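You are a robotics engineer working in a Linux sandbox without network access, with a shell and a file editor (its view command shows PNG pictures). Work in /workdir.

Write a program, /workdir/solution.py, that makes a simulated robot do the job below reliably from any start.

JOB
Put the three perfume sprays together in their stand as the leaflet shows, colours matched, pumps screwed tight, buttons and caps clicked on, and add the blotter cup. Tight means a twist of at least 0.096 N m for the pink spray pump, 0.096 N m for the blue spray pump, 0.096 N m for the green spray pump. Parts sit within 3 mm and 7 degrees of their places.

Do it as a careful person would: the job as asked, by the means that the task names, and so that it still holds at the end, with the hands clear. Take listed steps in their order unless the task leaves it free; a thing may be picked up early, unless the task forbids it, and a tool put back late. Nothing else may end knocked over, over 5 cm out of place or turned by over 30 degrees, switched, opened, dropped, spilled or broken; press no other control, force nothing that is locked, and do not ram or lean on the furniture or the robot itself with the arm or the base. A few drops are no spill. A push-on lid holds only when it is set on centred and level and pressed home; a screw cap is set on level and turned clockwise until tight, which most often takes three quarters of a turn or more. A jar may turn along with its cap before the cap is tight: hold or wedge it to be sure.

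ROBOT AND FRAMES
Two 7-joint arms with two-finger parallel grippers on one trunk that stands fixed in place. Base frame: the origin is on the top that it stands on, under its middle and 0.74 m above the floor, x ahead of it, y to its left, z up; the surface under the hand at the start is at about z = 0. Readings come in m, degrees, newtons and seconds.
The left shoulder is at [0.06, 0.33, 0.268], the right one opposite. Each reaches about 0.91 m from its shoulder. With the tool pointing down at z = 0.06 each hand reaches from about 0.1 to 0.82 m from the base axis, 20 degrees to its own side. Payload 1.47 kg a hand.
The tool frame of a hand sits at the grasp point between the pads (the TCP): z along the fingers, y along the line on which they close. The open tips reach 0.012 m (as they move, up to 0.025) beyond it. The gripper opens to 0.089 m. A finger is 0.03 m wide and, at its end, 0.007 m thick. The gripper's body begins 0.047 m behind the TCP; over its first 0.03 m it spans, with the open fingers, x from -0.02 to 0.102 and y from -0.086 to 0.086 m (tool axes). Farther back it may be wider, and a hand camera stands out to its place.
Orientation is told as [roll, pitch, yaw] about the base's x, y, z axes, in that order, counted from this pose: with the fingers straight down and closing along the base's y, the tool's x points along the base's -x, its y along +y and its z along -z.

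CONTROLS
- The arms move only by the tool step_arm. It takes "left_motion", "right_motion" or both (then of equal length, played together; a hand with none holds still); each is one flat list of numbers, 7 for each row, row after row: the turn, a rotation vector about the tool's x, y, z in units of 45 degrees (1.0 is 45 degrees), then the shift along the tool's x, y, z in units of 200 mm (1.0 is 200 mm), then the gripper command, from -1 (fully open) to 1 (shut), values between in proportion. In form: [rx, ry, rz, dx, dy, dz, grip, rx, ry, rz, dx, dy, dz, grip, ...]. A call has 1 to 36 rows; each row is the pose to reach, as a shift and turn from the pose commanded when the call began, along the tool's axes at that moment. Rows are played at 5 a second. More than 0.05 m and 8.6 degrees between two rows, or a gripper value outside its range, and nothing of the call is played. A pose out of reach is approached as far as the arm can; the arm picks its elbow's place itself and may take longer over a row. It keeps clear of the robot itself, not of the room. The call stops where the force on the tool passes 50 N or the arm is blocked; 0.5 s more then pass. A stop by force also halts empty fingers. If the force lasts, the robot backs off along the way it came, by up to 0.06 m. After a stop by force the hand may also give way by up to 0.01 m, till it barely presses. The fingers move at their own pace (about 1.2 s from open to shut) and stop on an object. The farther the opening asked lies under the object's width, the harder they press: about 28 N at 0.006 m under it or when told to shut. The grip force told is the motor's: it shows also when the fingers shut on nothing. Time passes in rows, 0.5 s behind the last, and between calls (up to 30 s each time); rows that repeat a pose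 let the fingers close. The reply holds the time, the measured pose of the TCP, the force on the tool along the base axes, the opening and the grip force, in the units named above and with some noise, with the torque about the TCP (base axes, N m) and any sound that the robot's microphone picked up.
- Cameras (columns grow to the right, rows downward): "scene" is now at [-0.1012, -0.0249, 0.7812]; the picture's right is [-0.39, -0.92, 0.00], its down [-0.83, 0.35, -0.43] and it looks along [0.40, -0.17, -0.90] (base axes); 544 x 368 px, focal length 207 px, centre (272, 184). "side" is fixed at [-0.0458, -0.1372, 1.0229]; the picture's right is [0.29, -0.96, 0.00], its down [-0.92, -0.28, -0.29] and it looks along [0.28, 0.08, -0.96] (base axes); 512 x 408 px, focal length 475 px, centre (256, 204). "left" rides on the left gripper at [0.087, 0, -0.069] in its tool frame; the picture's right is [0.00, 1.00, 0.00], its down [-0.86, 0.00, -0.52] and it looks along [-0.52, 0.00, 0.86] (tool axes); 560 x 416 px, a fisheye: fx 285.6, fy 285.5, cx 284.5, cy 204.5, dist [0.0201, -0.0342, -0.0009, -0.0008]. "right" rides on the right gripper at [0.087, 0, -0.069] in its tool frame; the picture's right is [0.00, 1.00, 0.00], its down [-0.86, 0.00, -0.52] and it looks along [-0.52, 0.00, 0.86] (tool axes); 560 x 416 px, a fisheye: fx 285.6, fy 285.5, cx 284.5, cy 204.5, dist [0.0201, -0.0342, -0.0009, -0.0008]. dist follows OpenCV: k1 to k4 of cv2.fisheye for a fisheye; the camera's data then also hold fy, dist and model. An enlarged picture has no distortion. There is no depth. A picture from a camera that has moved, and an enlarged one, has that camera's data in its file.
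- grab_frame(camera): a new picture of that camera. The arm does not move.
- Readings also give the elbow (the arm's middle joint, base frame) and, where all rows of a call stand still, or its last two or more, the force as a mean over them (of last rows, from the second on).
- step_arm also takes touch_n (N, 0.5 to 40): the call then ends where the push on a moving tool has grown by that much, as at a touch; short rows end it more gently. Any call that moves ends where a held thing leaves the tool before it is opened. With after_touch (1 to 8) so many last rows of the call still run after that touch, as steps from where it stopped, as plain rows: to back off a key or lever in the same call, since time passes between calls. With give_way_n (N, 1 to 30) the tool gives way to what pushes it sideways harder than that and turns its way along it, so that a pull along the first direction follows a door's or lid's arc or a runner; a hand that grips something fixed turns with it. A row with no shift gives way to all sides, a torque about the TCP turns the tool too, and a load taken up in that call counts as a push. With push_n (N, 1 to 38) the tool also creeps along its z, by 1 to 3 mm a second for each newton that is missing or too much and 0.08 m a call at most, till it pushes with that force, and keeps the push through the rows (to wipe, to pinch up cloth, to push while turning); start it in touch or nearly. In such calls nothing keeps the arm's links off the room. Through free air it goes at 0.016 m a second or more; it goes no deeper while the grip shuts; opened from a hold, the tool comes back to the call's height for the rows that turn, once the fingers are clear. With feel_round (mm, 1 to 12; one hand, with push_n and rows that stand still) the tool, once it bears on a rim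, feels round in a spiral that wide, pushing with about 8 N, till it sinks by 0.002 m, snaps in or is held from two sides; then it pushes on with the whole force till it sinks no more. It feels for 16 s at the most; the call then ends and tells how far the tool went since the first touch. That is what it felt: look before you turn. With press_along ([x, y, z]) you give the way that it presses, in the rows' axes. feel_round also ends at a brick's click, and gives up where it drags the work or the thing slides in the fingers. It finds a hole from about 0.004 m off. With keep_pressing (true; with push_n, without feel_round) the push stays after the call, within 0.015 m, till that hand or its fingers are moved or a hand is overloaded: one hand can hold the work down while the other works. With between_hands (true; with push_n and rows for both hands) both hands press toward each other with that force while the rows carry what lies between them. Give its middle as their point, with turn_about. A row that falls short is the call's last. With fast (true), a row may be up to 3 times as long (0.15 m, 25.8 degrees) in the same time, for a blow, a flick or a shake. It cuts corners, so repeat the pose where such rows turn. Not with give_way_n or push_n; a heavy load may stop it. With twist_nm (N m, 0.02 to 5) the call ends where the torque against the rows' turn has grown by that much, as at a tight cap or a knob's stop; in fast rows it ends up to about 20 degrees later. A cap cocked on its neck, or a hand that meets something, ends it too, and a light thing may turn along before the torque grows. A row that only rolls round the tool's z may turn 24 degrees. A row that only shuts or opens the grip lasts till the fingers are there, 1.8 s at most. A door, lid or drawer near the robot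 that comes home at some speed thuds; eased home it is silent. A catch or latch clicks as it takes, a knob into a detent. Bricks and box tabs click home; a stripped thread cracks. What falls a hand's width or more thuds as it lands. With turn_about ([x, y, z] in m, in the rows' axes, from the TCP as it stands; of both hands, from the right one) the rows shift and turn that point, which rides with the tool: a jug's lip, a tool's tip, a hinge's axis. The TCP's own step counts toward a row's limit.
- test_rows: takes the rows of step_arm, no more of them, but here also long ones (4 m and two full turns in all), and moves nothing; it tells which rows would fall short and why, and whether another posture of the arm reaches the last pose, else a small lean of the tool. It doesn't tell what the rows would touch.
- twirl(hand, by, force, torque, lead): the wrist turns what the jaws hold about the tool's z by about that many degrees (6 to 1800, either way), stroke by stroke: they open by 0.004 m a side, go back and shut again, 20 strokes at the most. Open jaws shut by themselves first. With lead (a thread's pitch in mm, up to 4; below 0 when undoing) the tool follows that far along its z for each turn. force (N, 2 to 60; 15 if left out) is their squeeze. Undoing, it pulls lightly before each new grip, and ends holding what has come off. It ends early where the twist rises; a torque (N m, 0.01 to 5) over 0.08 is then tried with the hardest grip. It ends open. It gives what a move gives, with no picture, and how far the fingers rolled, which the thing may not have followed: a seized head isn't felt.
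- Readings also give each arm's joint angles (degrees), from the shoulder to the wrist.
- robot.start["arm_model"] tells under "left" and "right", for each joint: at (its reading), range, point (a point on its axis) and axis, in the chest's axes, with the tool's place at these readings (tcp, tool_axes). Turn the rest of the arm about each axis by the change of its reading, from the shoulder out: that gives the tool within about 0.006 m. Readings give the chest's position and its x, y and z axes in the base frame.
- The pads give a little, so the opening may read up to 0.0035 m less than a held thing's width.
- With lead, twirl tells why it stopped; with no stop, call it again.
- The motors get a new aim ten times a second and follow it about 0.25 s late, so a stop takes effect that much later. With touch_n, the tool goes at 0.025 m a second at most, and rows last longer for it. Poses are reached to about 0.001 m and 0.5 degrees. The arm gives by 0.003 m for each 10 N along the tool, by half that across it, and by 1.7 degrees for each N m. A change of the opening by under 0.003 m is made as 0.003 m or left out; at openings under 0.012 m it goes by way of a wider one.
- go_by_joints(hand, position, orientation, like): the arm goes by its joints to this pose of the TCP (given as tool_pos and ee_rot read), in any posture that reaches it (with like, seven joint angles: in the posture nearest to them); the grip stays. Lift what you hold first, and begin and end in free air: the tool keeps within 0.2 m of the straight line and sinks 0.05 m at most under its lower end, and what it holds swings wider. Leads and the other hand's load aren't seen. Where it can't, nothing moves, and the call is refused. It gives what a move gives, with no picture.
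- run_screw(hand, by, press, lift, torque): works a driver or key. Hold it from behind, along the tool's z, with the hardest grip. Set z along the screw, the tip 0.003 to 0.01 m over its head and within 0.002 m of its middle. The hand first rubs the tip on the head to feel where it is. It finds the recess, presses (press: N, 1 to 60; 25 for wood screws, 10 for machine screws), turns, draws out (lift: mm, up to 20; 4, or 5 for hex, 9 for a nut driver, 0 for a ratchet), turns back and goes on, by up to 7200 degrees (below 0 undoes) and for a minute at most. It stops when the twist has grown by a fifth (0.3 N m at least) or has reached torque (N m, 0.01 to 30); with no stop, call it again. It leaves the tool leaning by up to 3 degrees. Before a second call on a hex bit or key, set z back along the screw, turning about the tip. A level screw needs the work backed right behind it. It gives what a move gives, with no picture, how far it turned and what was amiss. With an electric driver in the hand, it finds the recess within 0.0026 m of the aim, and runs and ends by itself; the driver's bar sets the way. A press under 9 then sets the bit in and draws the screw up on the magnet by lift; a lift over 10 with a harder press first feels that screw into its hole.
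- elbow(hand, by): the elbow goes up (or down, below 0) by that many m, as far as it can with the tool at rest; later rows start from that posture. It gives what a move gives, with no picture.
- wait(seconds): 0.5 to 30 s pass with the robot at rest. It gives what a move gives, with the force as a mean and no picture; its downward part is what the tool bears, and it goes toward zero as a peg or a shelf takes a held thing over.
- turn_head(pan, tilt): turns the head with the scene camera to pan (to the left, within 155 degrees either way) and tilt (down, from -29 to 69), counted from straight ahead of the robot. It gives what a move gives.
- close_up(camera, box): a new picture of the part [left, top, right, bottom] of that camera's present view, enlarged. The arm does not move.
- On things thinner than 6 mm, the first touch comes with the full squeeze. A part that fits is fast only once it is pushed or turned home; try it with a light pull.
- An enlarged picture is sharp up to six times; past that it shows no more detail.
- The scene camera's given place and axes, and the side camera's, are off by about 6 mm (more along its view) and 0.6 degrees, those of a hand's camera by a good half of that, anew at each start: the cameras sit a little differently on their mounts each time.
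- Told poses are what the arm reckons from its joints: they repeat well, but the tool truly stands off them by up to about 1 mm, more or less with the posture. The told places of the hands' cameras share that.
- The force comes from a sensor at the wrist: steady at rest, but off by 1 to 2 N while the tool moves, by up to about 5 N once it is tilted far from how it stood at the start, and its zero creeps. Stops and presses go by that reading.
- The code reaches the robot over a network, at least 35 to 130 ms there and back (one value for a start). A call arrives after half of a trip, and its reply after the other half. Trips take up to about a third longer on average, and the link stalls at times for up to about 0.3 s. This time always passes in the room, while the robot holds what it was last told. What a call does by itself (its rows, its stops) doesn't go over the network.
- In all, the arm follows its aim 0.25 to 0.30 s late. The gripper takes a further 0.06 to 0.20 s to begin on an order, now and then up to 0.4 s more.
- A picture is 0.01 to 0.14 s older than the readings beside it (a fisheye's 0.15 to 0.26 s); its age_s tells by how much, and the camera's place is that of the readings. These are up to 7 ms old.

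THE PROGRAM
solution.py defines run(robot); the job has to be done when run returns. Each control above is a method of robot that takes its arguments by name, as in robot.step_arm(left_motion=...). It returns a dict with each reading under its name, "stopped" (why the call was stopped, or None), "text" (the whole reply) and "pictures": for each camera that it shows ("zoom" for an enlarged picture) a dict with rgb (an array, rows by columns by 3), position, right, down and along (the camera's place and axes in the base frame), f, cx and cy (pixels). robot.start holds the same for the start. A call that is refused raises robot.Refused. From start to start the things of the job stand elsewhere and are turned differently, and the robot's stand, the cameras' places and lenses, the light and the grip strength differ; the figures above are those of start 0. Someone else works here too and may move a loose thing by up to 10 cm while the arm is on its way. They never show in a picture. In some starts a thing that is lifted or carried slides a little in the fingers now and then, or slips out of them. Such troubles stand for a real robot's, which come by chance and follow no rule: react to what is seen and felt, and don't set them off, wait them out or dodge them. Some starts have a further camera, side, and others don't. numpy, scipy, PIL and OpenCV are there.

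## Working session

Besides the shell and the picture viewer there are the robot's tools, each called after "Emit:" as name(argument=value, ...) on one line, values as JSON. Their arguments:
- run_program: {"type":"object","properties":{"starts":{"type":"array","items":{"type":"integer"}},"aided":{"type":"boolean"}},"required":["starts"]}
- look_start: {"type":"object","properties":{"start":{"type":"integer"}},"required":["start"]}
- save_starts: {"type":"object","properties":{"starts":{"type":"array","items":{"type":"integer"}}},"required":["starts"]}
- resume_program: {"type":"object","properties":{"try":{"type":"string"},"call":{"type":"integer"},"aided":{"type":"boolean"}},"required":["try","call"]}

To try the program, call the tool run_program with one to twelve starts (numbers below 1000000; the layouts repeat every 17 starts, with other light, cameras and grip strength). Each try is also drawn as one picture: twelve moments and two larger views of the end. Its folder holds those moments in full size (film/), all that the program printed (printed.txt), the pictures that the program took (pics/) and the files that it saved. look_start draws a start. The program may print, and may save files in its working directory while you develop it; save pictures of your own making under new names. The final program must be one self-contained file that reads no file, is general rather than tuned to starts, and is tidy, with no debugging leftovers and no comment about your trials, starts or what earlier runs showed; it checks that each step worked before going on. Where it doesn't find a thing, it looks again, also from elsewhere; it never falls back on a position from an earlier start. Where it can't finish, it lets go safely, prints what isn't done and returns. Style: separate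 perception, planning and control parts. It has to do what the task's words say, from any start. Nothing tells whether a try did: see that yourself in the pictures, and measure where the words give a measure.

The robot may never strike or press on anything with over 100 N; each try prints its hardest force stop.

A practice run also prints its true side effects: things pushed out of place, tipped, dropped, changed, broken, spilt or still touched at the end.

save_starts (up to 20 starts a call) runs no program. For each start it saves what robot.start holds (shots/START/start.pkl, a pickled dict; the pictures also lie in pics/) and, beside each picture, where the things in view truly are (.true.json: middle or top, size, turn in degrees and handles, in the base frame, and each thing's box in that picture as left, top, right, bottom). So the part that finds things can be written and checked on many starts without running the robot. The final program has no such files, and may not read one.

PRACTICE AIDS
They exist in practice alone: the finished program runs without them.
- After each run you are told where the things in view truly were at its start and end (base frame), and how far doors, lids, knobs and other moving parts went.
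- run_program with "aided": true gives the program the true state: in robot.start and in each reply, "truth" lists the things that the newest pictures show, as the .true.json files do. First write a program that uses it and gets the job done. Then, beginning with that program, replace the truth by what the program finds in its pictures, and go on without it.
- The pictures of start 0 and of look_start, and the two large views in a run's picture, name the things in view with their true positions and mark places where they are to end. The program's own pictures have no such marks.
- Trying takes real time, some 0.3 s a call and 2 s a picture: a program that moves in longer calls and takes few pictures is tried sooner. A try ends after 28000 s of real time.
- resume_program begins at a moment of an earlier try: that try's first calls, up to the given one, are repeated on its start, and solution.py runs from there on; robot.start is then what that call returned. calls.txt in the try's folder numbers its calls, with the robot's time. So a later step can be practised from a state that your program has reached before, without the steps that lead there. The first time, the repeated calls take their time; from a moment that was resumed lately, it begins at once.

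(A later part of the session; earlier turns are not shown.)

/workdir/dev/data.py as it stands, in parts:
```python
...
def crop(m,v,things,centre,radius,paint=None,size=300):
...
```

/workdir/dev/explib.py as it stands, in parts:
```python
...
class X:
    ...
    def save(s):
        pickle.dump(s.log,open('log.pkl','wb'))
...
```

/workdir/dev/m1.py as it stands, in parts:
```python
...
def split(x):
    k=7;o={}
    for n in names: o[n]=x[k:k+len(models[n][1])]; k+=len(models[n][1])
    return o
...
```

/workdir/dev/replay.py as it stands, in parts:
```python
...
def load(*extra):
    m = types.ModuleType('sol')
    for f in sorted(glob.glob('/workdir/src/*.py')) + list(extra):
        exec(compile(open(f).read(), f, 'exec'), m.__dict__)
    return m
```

```bash
cd /workdir; sed -n 2130,2504p solution.py
```

```text
    def check_hold(self, arm, way=-Z, knocked=False):
        """See that the part is still in the fingers, and how it lies there now. It is likeliest to slide that way."""
        held = self.crew.held[arm.hand]
        if arm.opening < 0.001:
            raise Dropped(f"the {held.name} is no longer between the fingers")
        regripped = self.regripped(arm)
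        view = arm.look(transform(arm.pose, held.centre), held.radius + 0.015)
        farthest = held.radius if regripped else 0.01
        pose = fit_in_hand(held.at(view.tool @ held.pose), view, self.world.others(), way, farthest, knocked or regripped)
        self.crew.held[arm.hand] = held.at(inverse(view.tool) @ pose)
        if regripped:
            self.grip_width = arm.opening
            raise Trouble(f"the fingers have lost their grip on the {held.name} and caught it elsewhere")

    def regripped(self, arm):
        return arm.opening < 0.001 or abs(arm.opening - self.grip_width) > 0.002

    def locate(self, arm, support, hover):
        """Look at the support while going down to hover. Returns the small move by which this arm finds it off."""
        views = []
        seen = self.measure(arm, support.as_seated(), views)
        arm.move(hover)
        return self.measure(arm, seen, views, least=0.2).pose @ inverse(support.pose)

    def spun_to_suit(self, arm, goal, hold):
        """The goal's pose, spun about its axis as the hold has it."""
        spins = SPINS[::12] if goal.kind == "bottle" else SPINS
        return min(goal.pose @ spins, key=lambda pose: gap_between(pose, hold.tool @ self.crew.held[arm.hand].pose)[1])

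    def descend(self, arm, goal, hold, nudge=(0, 0)):
        """Take the held part down to the goal, or till it touches. Returns the tool's pose for the goal."""
        self.check_hold(arm, knocked=any(nudge))
        tool = self.spun_to_suit(arm, goal, hold) @ inverse(self.crew.held[arm.hand].pose)
        tool = shifted(tool, (nudge[0] * unit(np.cross(tool[:3, 1], -Z)) + nudge[1] * tool[:3, 1]) / 1000)
        self.trail = [shifted(tool, hold.loaded[-1] + 0.015 * Z)]
        arm.settle(shifted(tool, hold.loaded[-1] - 0.005 * Z))
        arm.feel(shifted(tool, -0.001 * Z), 3.0, 0.003)
        if self.regripped(arm):
            self.check_hold(arm)
        return tool

    def let_go(self, arm, goal, hold):
        arm.grip(hold.opening)
        del self.crew.held[arm.hand]
        self.world.put(goal)
        self.back_out(arm, hold.empty)

    def set_down(self, arm, goal, hold):
        """Put the held part on the table."""
        self.heading_for = hold
        self.crew.travel(arm, shifted(hold.tool, hold.loaded[-1] + 0.02 * Z))
        tool = self.descend(arm, goal, hold)
        if arm.pose[2, 3] > tool[2, 3] + 0.02:
            raise Blocked(f"the {goal.name} meets something above the table")
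        self.let_go(arm, goal, hold)
        if goal.kind == "button":
            self.world.forget(goal.name)

    def insert(self, arm, goal, hold):
        """Put the held part on its seat, and press it on if it is a button or cap. Returns whether it clicked."""
        self.heading_for, link = hold, self.crew.link
        hover = shifted(hold.tool, hold.loaded[-1])
        self.crew.travel(arm, shifted(hover, 0.04 * Z))
        stroke = SEATS[goal.kind].loose - seat_offset(self.world, goal)[2] if goal.kind in PUSH_ON else 0.0
        goal = goal.at(self.locate(arm, self.world[support_of(goal)], hover) @ goal.pose)
        link.sounds.clear()
        tool = self.find_seat(arm, goal, hold, stroke)
        if goal.kind in PUSH_ON and not link.clicked():
            arm.push(self.HARDEST_PRESS, tool[2, 3], link.clicked)
        self.let_go(arm, goal, hold)
        return goal.kind in PUSH_ON and link.clicked()

    def find_seat(self, arm, goal, hold, stroke):
        """Lower the part till it bears on its seat, stroke over the goal. Where it meets a rim, try close by."""
        leeway = SEATS[goal.kind].leeway
        for nudge in self.NUDGES:
            tool = self.descend(arm, goal, hold, nudge)
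            met, bearing = arm.pose[2, 3], tool[2, 3] + stroke
            if met > bearing + min(leeway, 0.003):
                arm.push(10.0, bearing)
            yielded = met - arm.pose[2, 3] > 0.0008
            if arm.pose[2, 3] < bearing + leeway + 0.003 * yielded or self.crew.link.clicked():
                return tool
            arm.move(shifted(arm.aim, (tool[2, 3] + hold.loaded[-1][2] - 0.005 - arm.aim[2, 3]) * Z), stride=0.006)
        raise Jammed(self.world["stand"], f"the {goal.name} does not go down into its place")

    def inspect(self, arm, part):
        """Look whether the part sits on its seat, and how high. Returns it as seen."""
        seen = sight_on_seat(self.world, part, self.watch(arm, part.centre, part.radius + 0.02))
        if not seen:
            raise Mislaid(part, f"the {part.name} is not seen on its seat")
        return self.world.put(seen)

    def hover_over(self, arm, part, hold):
        """Inspect the part from the start of the way in. Returns it as seen, and the hold that suits its height."""
        self.heading_for, arm.asked_opening = hold, hold.opening
        self.crew.travel(arm, shifted(hold.tool, hold.empty[-1]))
        seen = self.inspect(arm, part)
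        return seen, hold._replace(tool=shifted(hold.tool, seen.pose[:3, 3] - part.pose[:3, 3]))

    def drag(self, arm, part, hold, way):
        """Draw the part over the table under shut fingertips."""
        self.approach(arm, part, hold, 0.005)
        self.world.forget(part.name)
        arm.feel(shifted(arm.aim, -0.012 * Z), 3.0, 0.002)
        for step in (-0.0015 * Z, way):
            arm.feel(shifted(arm.aim, step), 3 * self.TOUCH, 0.002)
        self.back_out(arm, [0.06 * Z])

    def screw(self, arm, part, hold):
        """Screw the pump on. Returns whether the twist rose to tight."""
        self.approach(arm, self.world["stand"], hold)
        tight = any(arm.twirl(1500, self.TIGHT) for _ in range(3))
        arm.grip(hold.opening)
        self.back_out(arm, hold.empty)
        return tight

    def press(self, arm, part, hold):
        """Press the part on with shut fingertips. Returns whether it clicked, or bore the full force when home."""
        home = hold.tool[2, 3] + SEATS[part.kind].home - seat_offset(self.world, part)[2]
        self.approach(arm, self.world["stand"], hold, 0.005)
        self.crew.link.sounds.clear()
        arm.feel(shifted(arm.aim, (home - 0.002 - arm.aim[2, 3]) * Z), self.TOUCH, 0.002)
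        force = arm.push(self.HARDEST_PRESS, home - 0.003, self.crew.link.clicked)
        fast = (self.crew.link.clicked() or force >= self.HARDEST_PRESS) and arm.pose[2, 3] < home + 0.003
        self.back_out(arm, hold.empty)
        return fast


# ----------------------------------------------------------------------------
# The job
# ----------------------------------------------------------------------------

class Job:
    TRIES = 30     # steps with one part before it is given up
    DEAD_ENDS = 4  # of these, steps that may end with no plan or with the part jammed
    PLANS = 30     # plans for one step that the robot may turn down

    def __init__(self, robot):
        self.crew = Crew(robot)
        self.world = self.crew.world
        self.planner = Planner(self.world, {hand: arm.chain for hand, arm in self.crew.arms.items()})
        self.handler = Handler(self.crew)
        self.grip = None         # on the part that was picked last
        self.done = set()

    @property
    def arm(self):
        return self.crew.arms[self.planner.busy_hand]

    def missing(self):
        return [part for part in kit_parts() if part.name not in self.world]

    def take_stock(self):
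        self.crew.prepare()
        views = []
        for turned in (0, -12, 12):
            if self.missing() or not self.world.pockets:
                with contextlib.suppress(Blocked):
                    views += self.crew.survey(self.missing(), self.crew.stations(turned), WORK_AREA)
        if not self.world.pockets:
            raise Missing("the stand with its coloured strips is nowhere to be seen")
        self.crew.map_table(views)

    def vetted(self, make_plan, holds_of):
        """The best plan that the robot says it can follow."""
        for _ in range(self.PLANS):
            plan = make_plan()
            if not plan:
                break
            self.planner.busy_hand = plan.hand
            self.crew.make_way_for(self.arm)
            doubtful = self.crew.first_out_of_reach(self.arm, holds_of(plan))
            if doubtful and self.crew.unwind(self.arm):
                self.arm.grip(0.0)
                doubtful = self.crew.first_out_of_reach(self.arm, holds_of(plan))
            if not doubtful:
                return plan
            self.planner.vetoes[plan.hand].append(doubtful.tool)
        raise Stuck("no safe way to do the next step was found")

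    def hold_on(self, part, grip):
        return self.vetted(lambda: self.planner.visit(part, grip), lambda visit: [visit.hold]).hold

    def hover_over(self, part):
        """Go to a part that should sit on its seat. Returns it as seen, and the hold for working on it."""
        hold = self.hold_on(part, working_grip(part))
        return self.handler.hover_over(self.arm, part, hold)

    def confirm(self, part):
        """See that the part sits on its seat: from where the hand is or, failing that, from another side."""
        try:
            self.handler.inspect(self.arm, part)
        except Mislaid:
            self.give_up_hold()
            self.hover_over(part)

    def carry(self, part):
        """Take the part to its seat, or make a move toward that. Returns whether it clicked on."""
        transfer = self.vetted(lambda: self.planner.transfer(part), lambda plan: [plan.pick, plan.place])
        part, self.grip = self.world[transfer.goal.name], transfer.grip
        self.handler.pick(self.arm, part, transfer)
        if not is_on_seat(self.world, transfer.goal):
            self.planner.set_downs[part.name] += 1
            self.handler.set_down(self.arm, transfer.goal, transfer.place)
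            return False
        clicked = self.handler.insert(self.arm, transfer.goal, transfer.place)
        self.confirm(self.world[part.name])
        return clicked

    def fasten(self, part):
        """Screw or press on a part that sits on its seat."""
        part, hold = self.hover_over(part)
        felt = (self.handler.screw if part.kind == "pump" else self.handler.press)(self.arm, part, hold)
        self.confirm(part)
        if not felt:
            raise Trouble(f"the {part.name} was not felt to go home")

    def look_on_seat(self, model):
        """Look for a part on its seat, from two sides if need be."""
        for _ in range(2):
            with contextlib.suppress(Mislaid):
                return self.hover_over(model.at(seat_pose(self.world, model, SEATS[model.kind].loose)))
            self.give_up_hold()

    def look_on_table(self, model, stops, area):
        views = self.crew.survey(self.missing(), stops, area, propped=True)
        if model.name in self.world:
            self.world.clutter = self.world.clutter.cleared_round(self.world[model.name], views, self.world.others())

    def find_again(self, model):
        """Look for a part round where it was last, then everywhere. Its seat comes first if it was last above that."""
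        last = self.world.last_seen.get(model.name)
        areas = [(self.crew.stations(near=last.centre), (last.centre - 0.2, last.centre + 0.2))] if last else []
        areas += [(self.crew.stations(turned), WORK_AREA) for turned in (12, -12, 0)]
        on_table = [functools.partial(self.look_on_table, model, *area) for area in areas]
        on_seat = functools.partial(self.look_on_seat, model)
        searches = on_table[:2] + [self.find_stand_again, on_seat] + on_table[2:]
        if last and np.hypot(*seat_offset(self.world, last)[:2]) < 0.03:
            searches.insert(0, on_seat)
        for search in searches:
            search()
            if model.name in self.world:
                return self.world[model.name]
        raise Missing(f"the {model.name} is nowhere to be seen")

    def find_stand_again(self):
        """Measure the stand afresh, and move along what sits in it."""
        world = self.world
        old, pockets = world["stand"], world.pockets
        seated = [thing for thing in world.others() if thing.kind in SEATS and is_on_seat(world, thing)]
        for thing in seated + [old]:
            world.forget(thing.name)
        world.pockets = {}
        for stops in (self.crew.stations(near=old.centre), self.crew.stations(12)):
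            if not world.pockets:
                self.crew.survey([], stops, WORK_AREA)
        if not world.pockets:
            world.pockets = pockets
            world.put(old)
        for part in seated:
            world.put(part.at(world["stand"].pose @ inverse(old.pose) @ part.pose))

    def give_up_hold(self):
        if self.handler.heading_for:
            self.planner.vetoes[self.arm.hand].append(self.handler.heading_for.tool)

    def free_hand(self):
        """Back out, and set what is still in the fingers down in an open place."""
        arm, held = self.arm, self.crew.held
        if held and arm.grip(0.0) < 0.001:
            lost = held.pop(arm.hand)
            self.world.last_seen[lost.name] = lost.at(arm.pose @ lost.pose)
        if held and self.handler.regripped(arm):
            self.handler.check_hold(arm)
        self.handler.retreat(arm)
        if held:
            part = held[arm.hand].at(arm.pose @ held[arm.hand].pose)
            plan = self.planner.put_down(arm.hand, part, self.grip)
            if not plan:
                self.planner.forgive()
                raise Trouble(f"no place to set the {part.name} down was found")
            self.handler.set_down(arm, *plan)

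    def draw_free(self, part):
        """Drag a loose part into the open if no grip can get at it."""
        if not is_on_seat(self.world, part) and not self.planner.can_pick(self.planner.berths(part)):
            with contextlib.suppress(Stuck):
                hold = self.hold_on(part, dragging_grip(part))
                self.handler.drag(self.arm, part, hold, roomiest_way(self.world, part))

    def start_afresh(self, model):
        """Forget what the arms could not reach and where the part and its neighbours were, and straighten the arm."""
        self.planner.forgive()
        if model.name in self.world:
            part = self.world[model.name]
            self.draw_free(part)
            for thing in [part] + loose_near(self.world, part, 0.08):
                self.world.forget(thing.name)
        self.crew.unwind(self.arm)

    def recover(self, trouble, model):
        print(f"Trouble: {trouble}.")
        if isinstance(trouble, (Blocked, Mislaid, Shifted)):
            self.give_up_hold()
        self.handler.heading_for = None
        self.free_hand()
        if isinstance(trouble, Mislaid):
            if trouble.thing.kind == "stand" or trouble.thing.name in self.done:
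                self.find_stand_again()
            else:
                self.world.forget(trouble.thing.name)
        if isinstance(trouble, Stuck):
            self.start_afresh(model)

    def advance(self, model):
        """Take the next step with one part. Returns whether the part is fitted."""
        part = self.world[model.name] if model.name in self.world else self.find_again(model)
        if not is_on_seat(self.world, part):
            if not self.carry(part):
                return False
        elif SEATS[part.kind].loose:
            self.fasten(part)
        if seat_offset(self.world, self.world[part.name])[2] > SEATS[part.kind].home + 0.0032:
            raise Mislaid(self.world["stand"], f"the {part.name} is seen to stand too high")
        self.world.put(part.at(seat_pose(self.world, part, SEATS[part.kind].home)))
        return True

    def fit(self, model):
        """Take step after step with one part, and set right what goes wrong."""
        trouble, dead_ends = None, 0
        for _ in range(self.TRIES):
            try:
                if trouble:
                    self.recover(trouble, model)
                trouble = None
                if self.advance(model):
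                    self.done.add(model.name)
                    return
            except Trouble as latest:
                trouble, dead_ends = latest, dead_ends + isinstance(latest, (Stuck, Jammed))
                if isinstance(trouble, Missing) or dead_ends > self.DEAD_ENDS:
                    raise
        raise Stuck(f"the {model.name} could not be fitted in {self.TRIES} steps")

    def do(self):
        self.take_stock()
        for model in kit_parts():
            if model.name not in self.done:
                self.planner.forgive()
                self.fit(model)

    def leave(self):
        """Set down what is still held, and take both hands clear."""
        for _ in range(self.TRIES):
            with contextlib.suppress(Trouble):
                self.free_hand()
                break
            self.give_up_hold()
        for arm in self.crew.arms.values():
            with contextlib.suppress(Trouble):
                self.crew.park(arm)


def run(robot):
    job = Job(robot)
    try:
        job.do()
    except Trouble as trouble:
        print(f"Stopped: {trouble}.")
    finally:
        job.leave()
        undone = [part.name for part in kit_parts() if part.name not in job.done]
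        print("Not done: " + ", ".join(undone) if undone else "All parts are fitted.")
```

```bash
cd /workdir; cat runs/067_start414/pics/883_zoom.json; echo; cat > dev/seat_sheet.py <<'EOF'
import json, glob, sys, numpy as np
from PIL import Image, ImageDraw
cases=[("066_start404",(0.325,-0.063,0.092)),("067_start413",(0.309,0.106,0.092)),("067_start414",(0.317,0.055,0.092))]
rows=[]
for run,p in cases:
    tiles=[]
    for f in sorted(glob.glob(f"runs/{run}/pics/*_zoom.json"), key=lambda s:int(s.split('/')[-1].split('_')[0])):
        d=json.load(open(f)); 
        v=np.array(p)-np.array(d["position"]); z=v@np.array(d["along"])
        if z<0.03: continue
        u=d["cx"]+d["f"]*(v@np.array(d["right"]))/z; w=d["cy"]+d["f"]*(v@np.array(d["down"]))/z
        im=Image.open(f[:-5]+".png"); r=d["f"]*0.028/z
        if r<35 or not(0.3*r<u<im.width-0.3*r and 0.3*r<w<im.height-0.3*r): continue
        t=im.crop((int(u-r),int(w-r),int(u+r),int(w+r))).resize((120,120)).convert("RGB")
        ImageDraw.Draw(t).text((2,2),run[-3:]+":"+f.split('/')[-1].split('_')[0],fill=(255,255,0))
        tiles.append(t)
    print(run,len(tiles))
    rows.append(tiles[-33:])
S=Image.new("RGB",(11*120,9*120))
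for i,t in enumerate(rows):
    for k,x in enumerate(t): S.paste(x,((k%11)*120,(3*i+k//11)*120))
S.save("dev/seat_sheet.png")
EOF
python3 dev/seat_sheet.py
```

```text
{"position": [0.3484, -0.0035, 0.202], "right": [0.7298, -0.6836, 0.0023], "down": [-0.584, -0.6217, 0.5221], "along": [-0.3554, -0.3823, -0.8529], "f": 160.2, "cx": 343.3, "cy": 216.3, "age_s": 0.189}
066_start404 37
067_start413 44
067_start414 39
```

View /workdir/dev/seat_sheet.png

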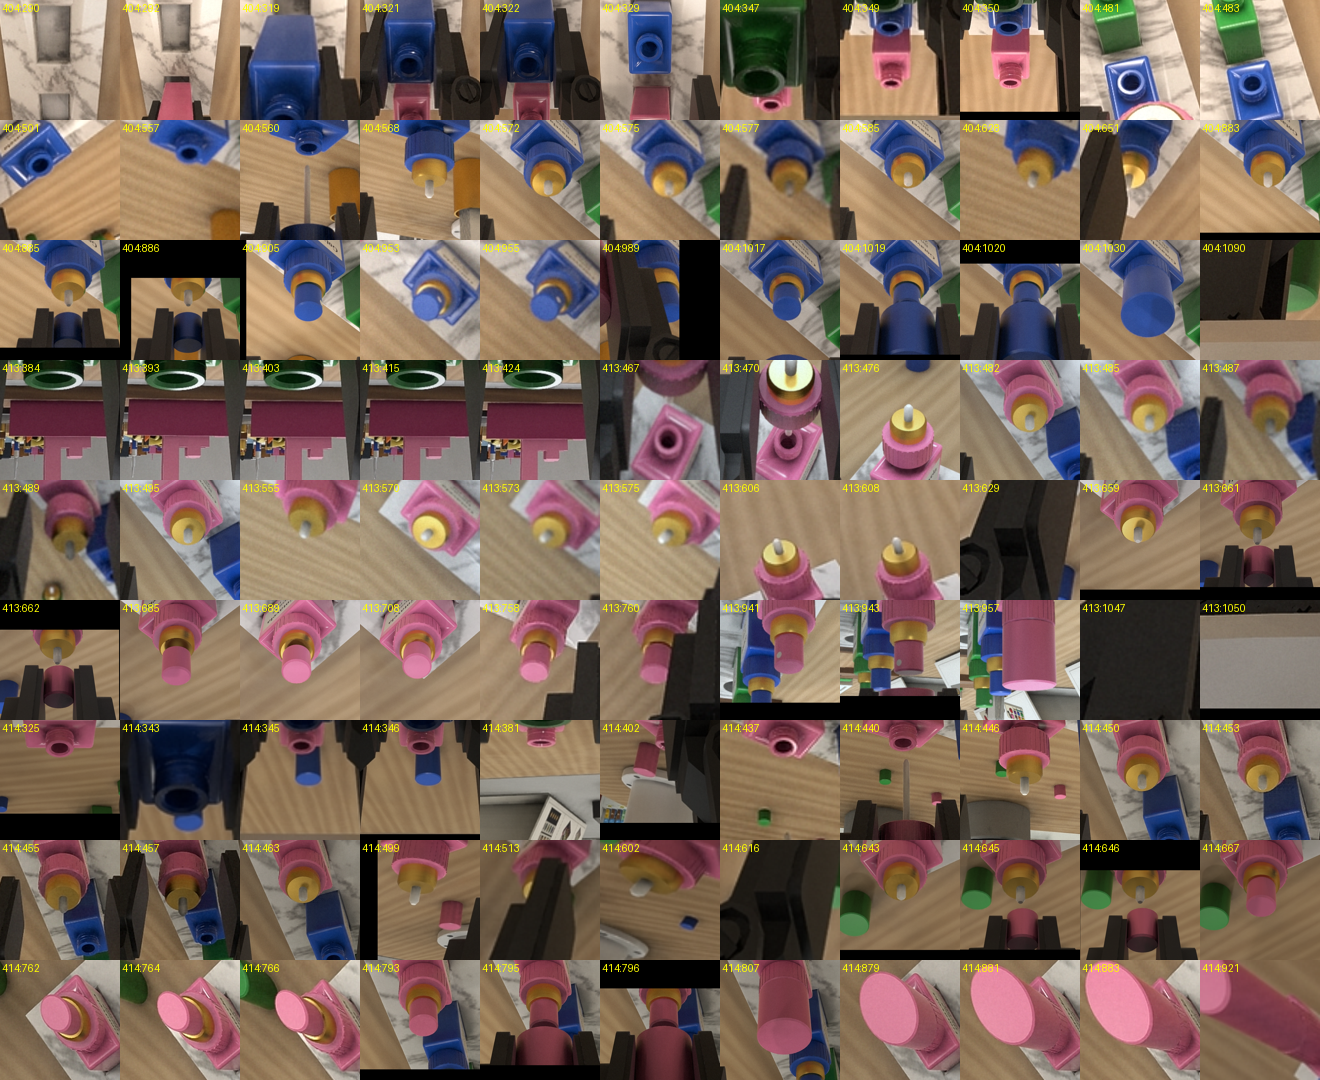

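```bash
cd /workdir; sed -n 1790,1800p solution.py; grep -n "TIGHT" solution.py; grep -nE "open\(|pickle|truth|imwrite|\.save\(" solution.py; cmp solution.py runs/067_start419/solution.py && echo "solution.py is the program that was run"; grep -c "slipped\|lost their grip\|no longer between" runs/06[67]_start*/printed.txt
```

```text
        self.aim = self.pose
        if stopped:
            raise Blocked(f"the {self.hand} arm was stopped: {stopped}")

    def twirl(self, degrees, torque):
        """Screw in what lies between the fingers. Returns whether the torque was reached."""
        reply = self.link.call("twirl", hand=self.hand, by=degrees, force=20, torque=torque, lead=THREAD_PITCH * 1000)
        self.aim, self.asked_opening = self.pose, self.opening
        return "rose to the torque" in (reply["stopped"] or "")

    def look(self, point=None, radius=None):
2038:    TIGHT = 0.18         # newton metres, with a margin over what is asked
2243:        tight = any(arm.twirl(1500, self.TIGHT) for _ in range(3))
solution.py is the program that was run
runs/066_start400/printed.txt:0
runs/066_start401/printed.txt:0
runs/066_start402/printed.txt:1
runs/066_start403/printed.txt:0
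runs/066_start404/printed.txt:1
runs/066_start405/printed.txt:0
runs/066_start406/printed.txt:0
runs/066_start407/printed.txt:0
runs/066_start408/printed.txt:0
runs/066_start409/printed.txt:0
runs/067_start410/printed.txt:0
runs/067_start411/printed.txt:0
runs/067_start412/printed.txt:0
runs/067_start413/printed.txt:1
runs/067_start414/printed.txt:0
runs/067_start415/printed.txt:0
runs/067_start416/printed.txt:0
runs/067_start417/printed.txt:0
runs/067_start418/printed.txt:2
runs/067_start419/printed.txt:1
```

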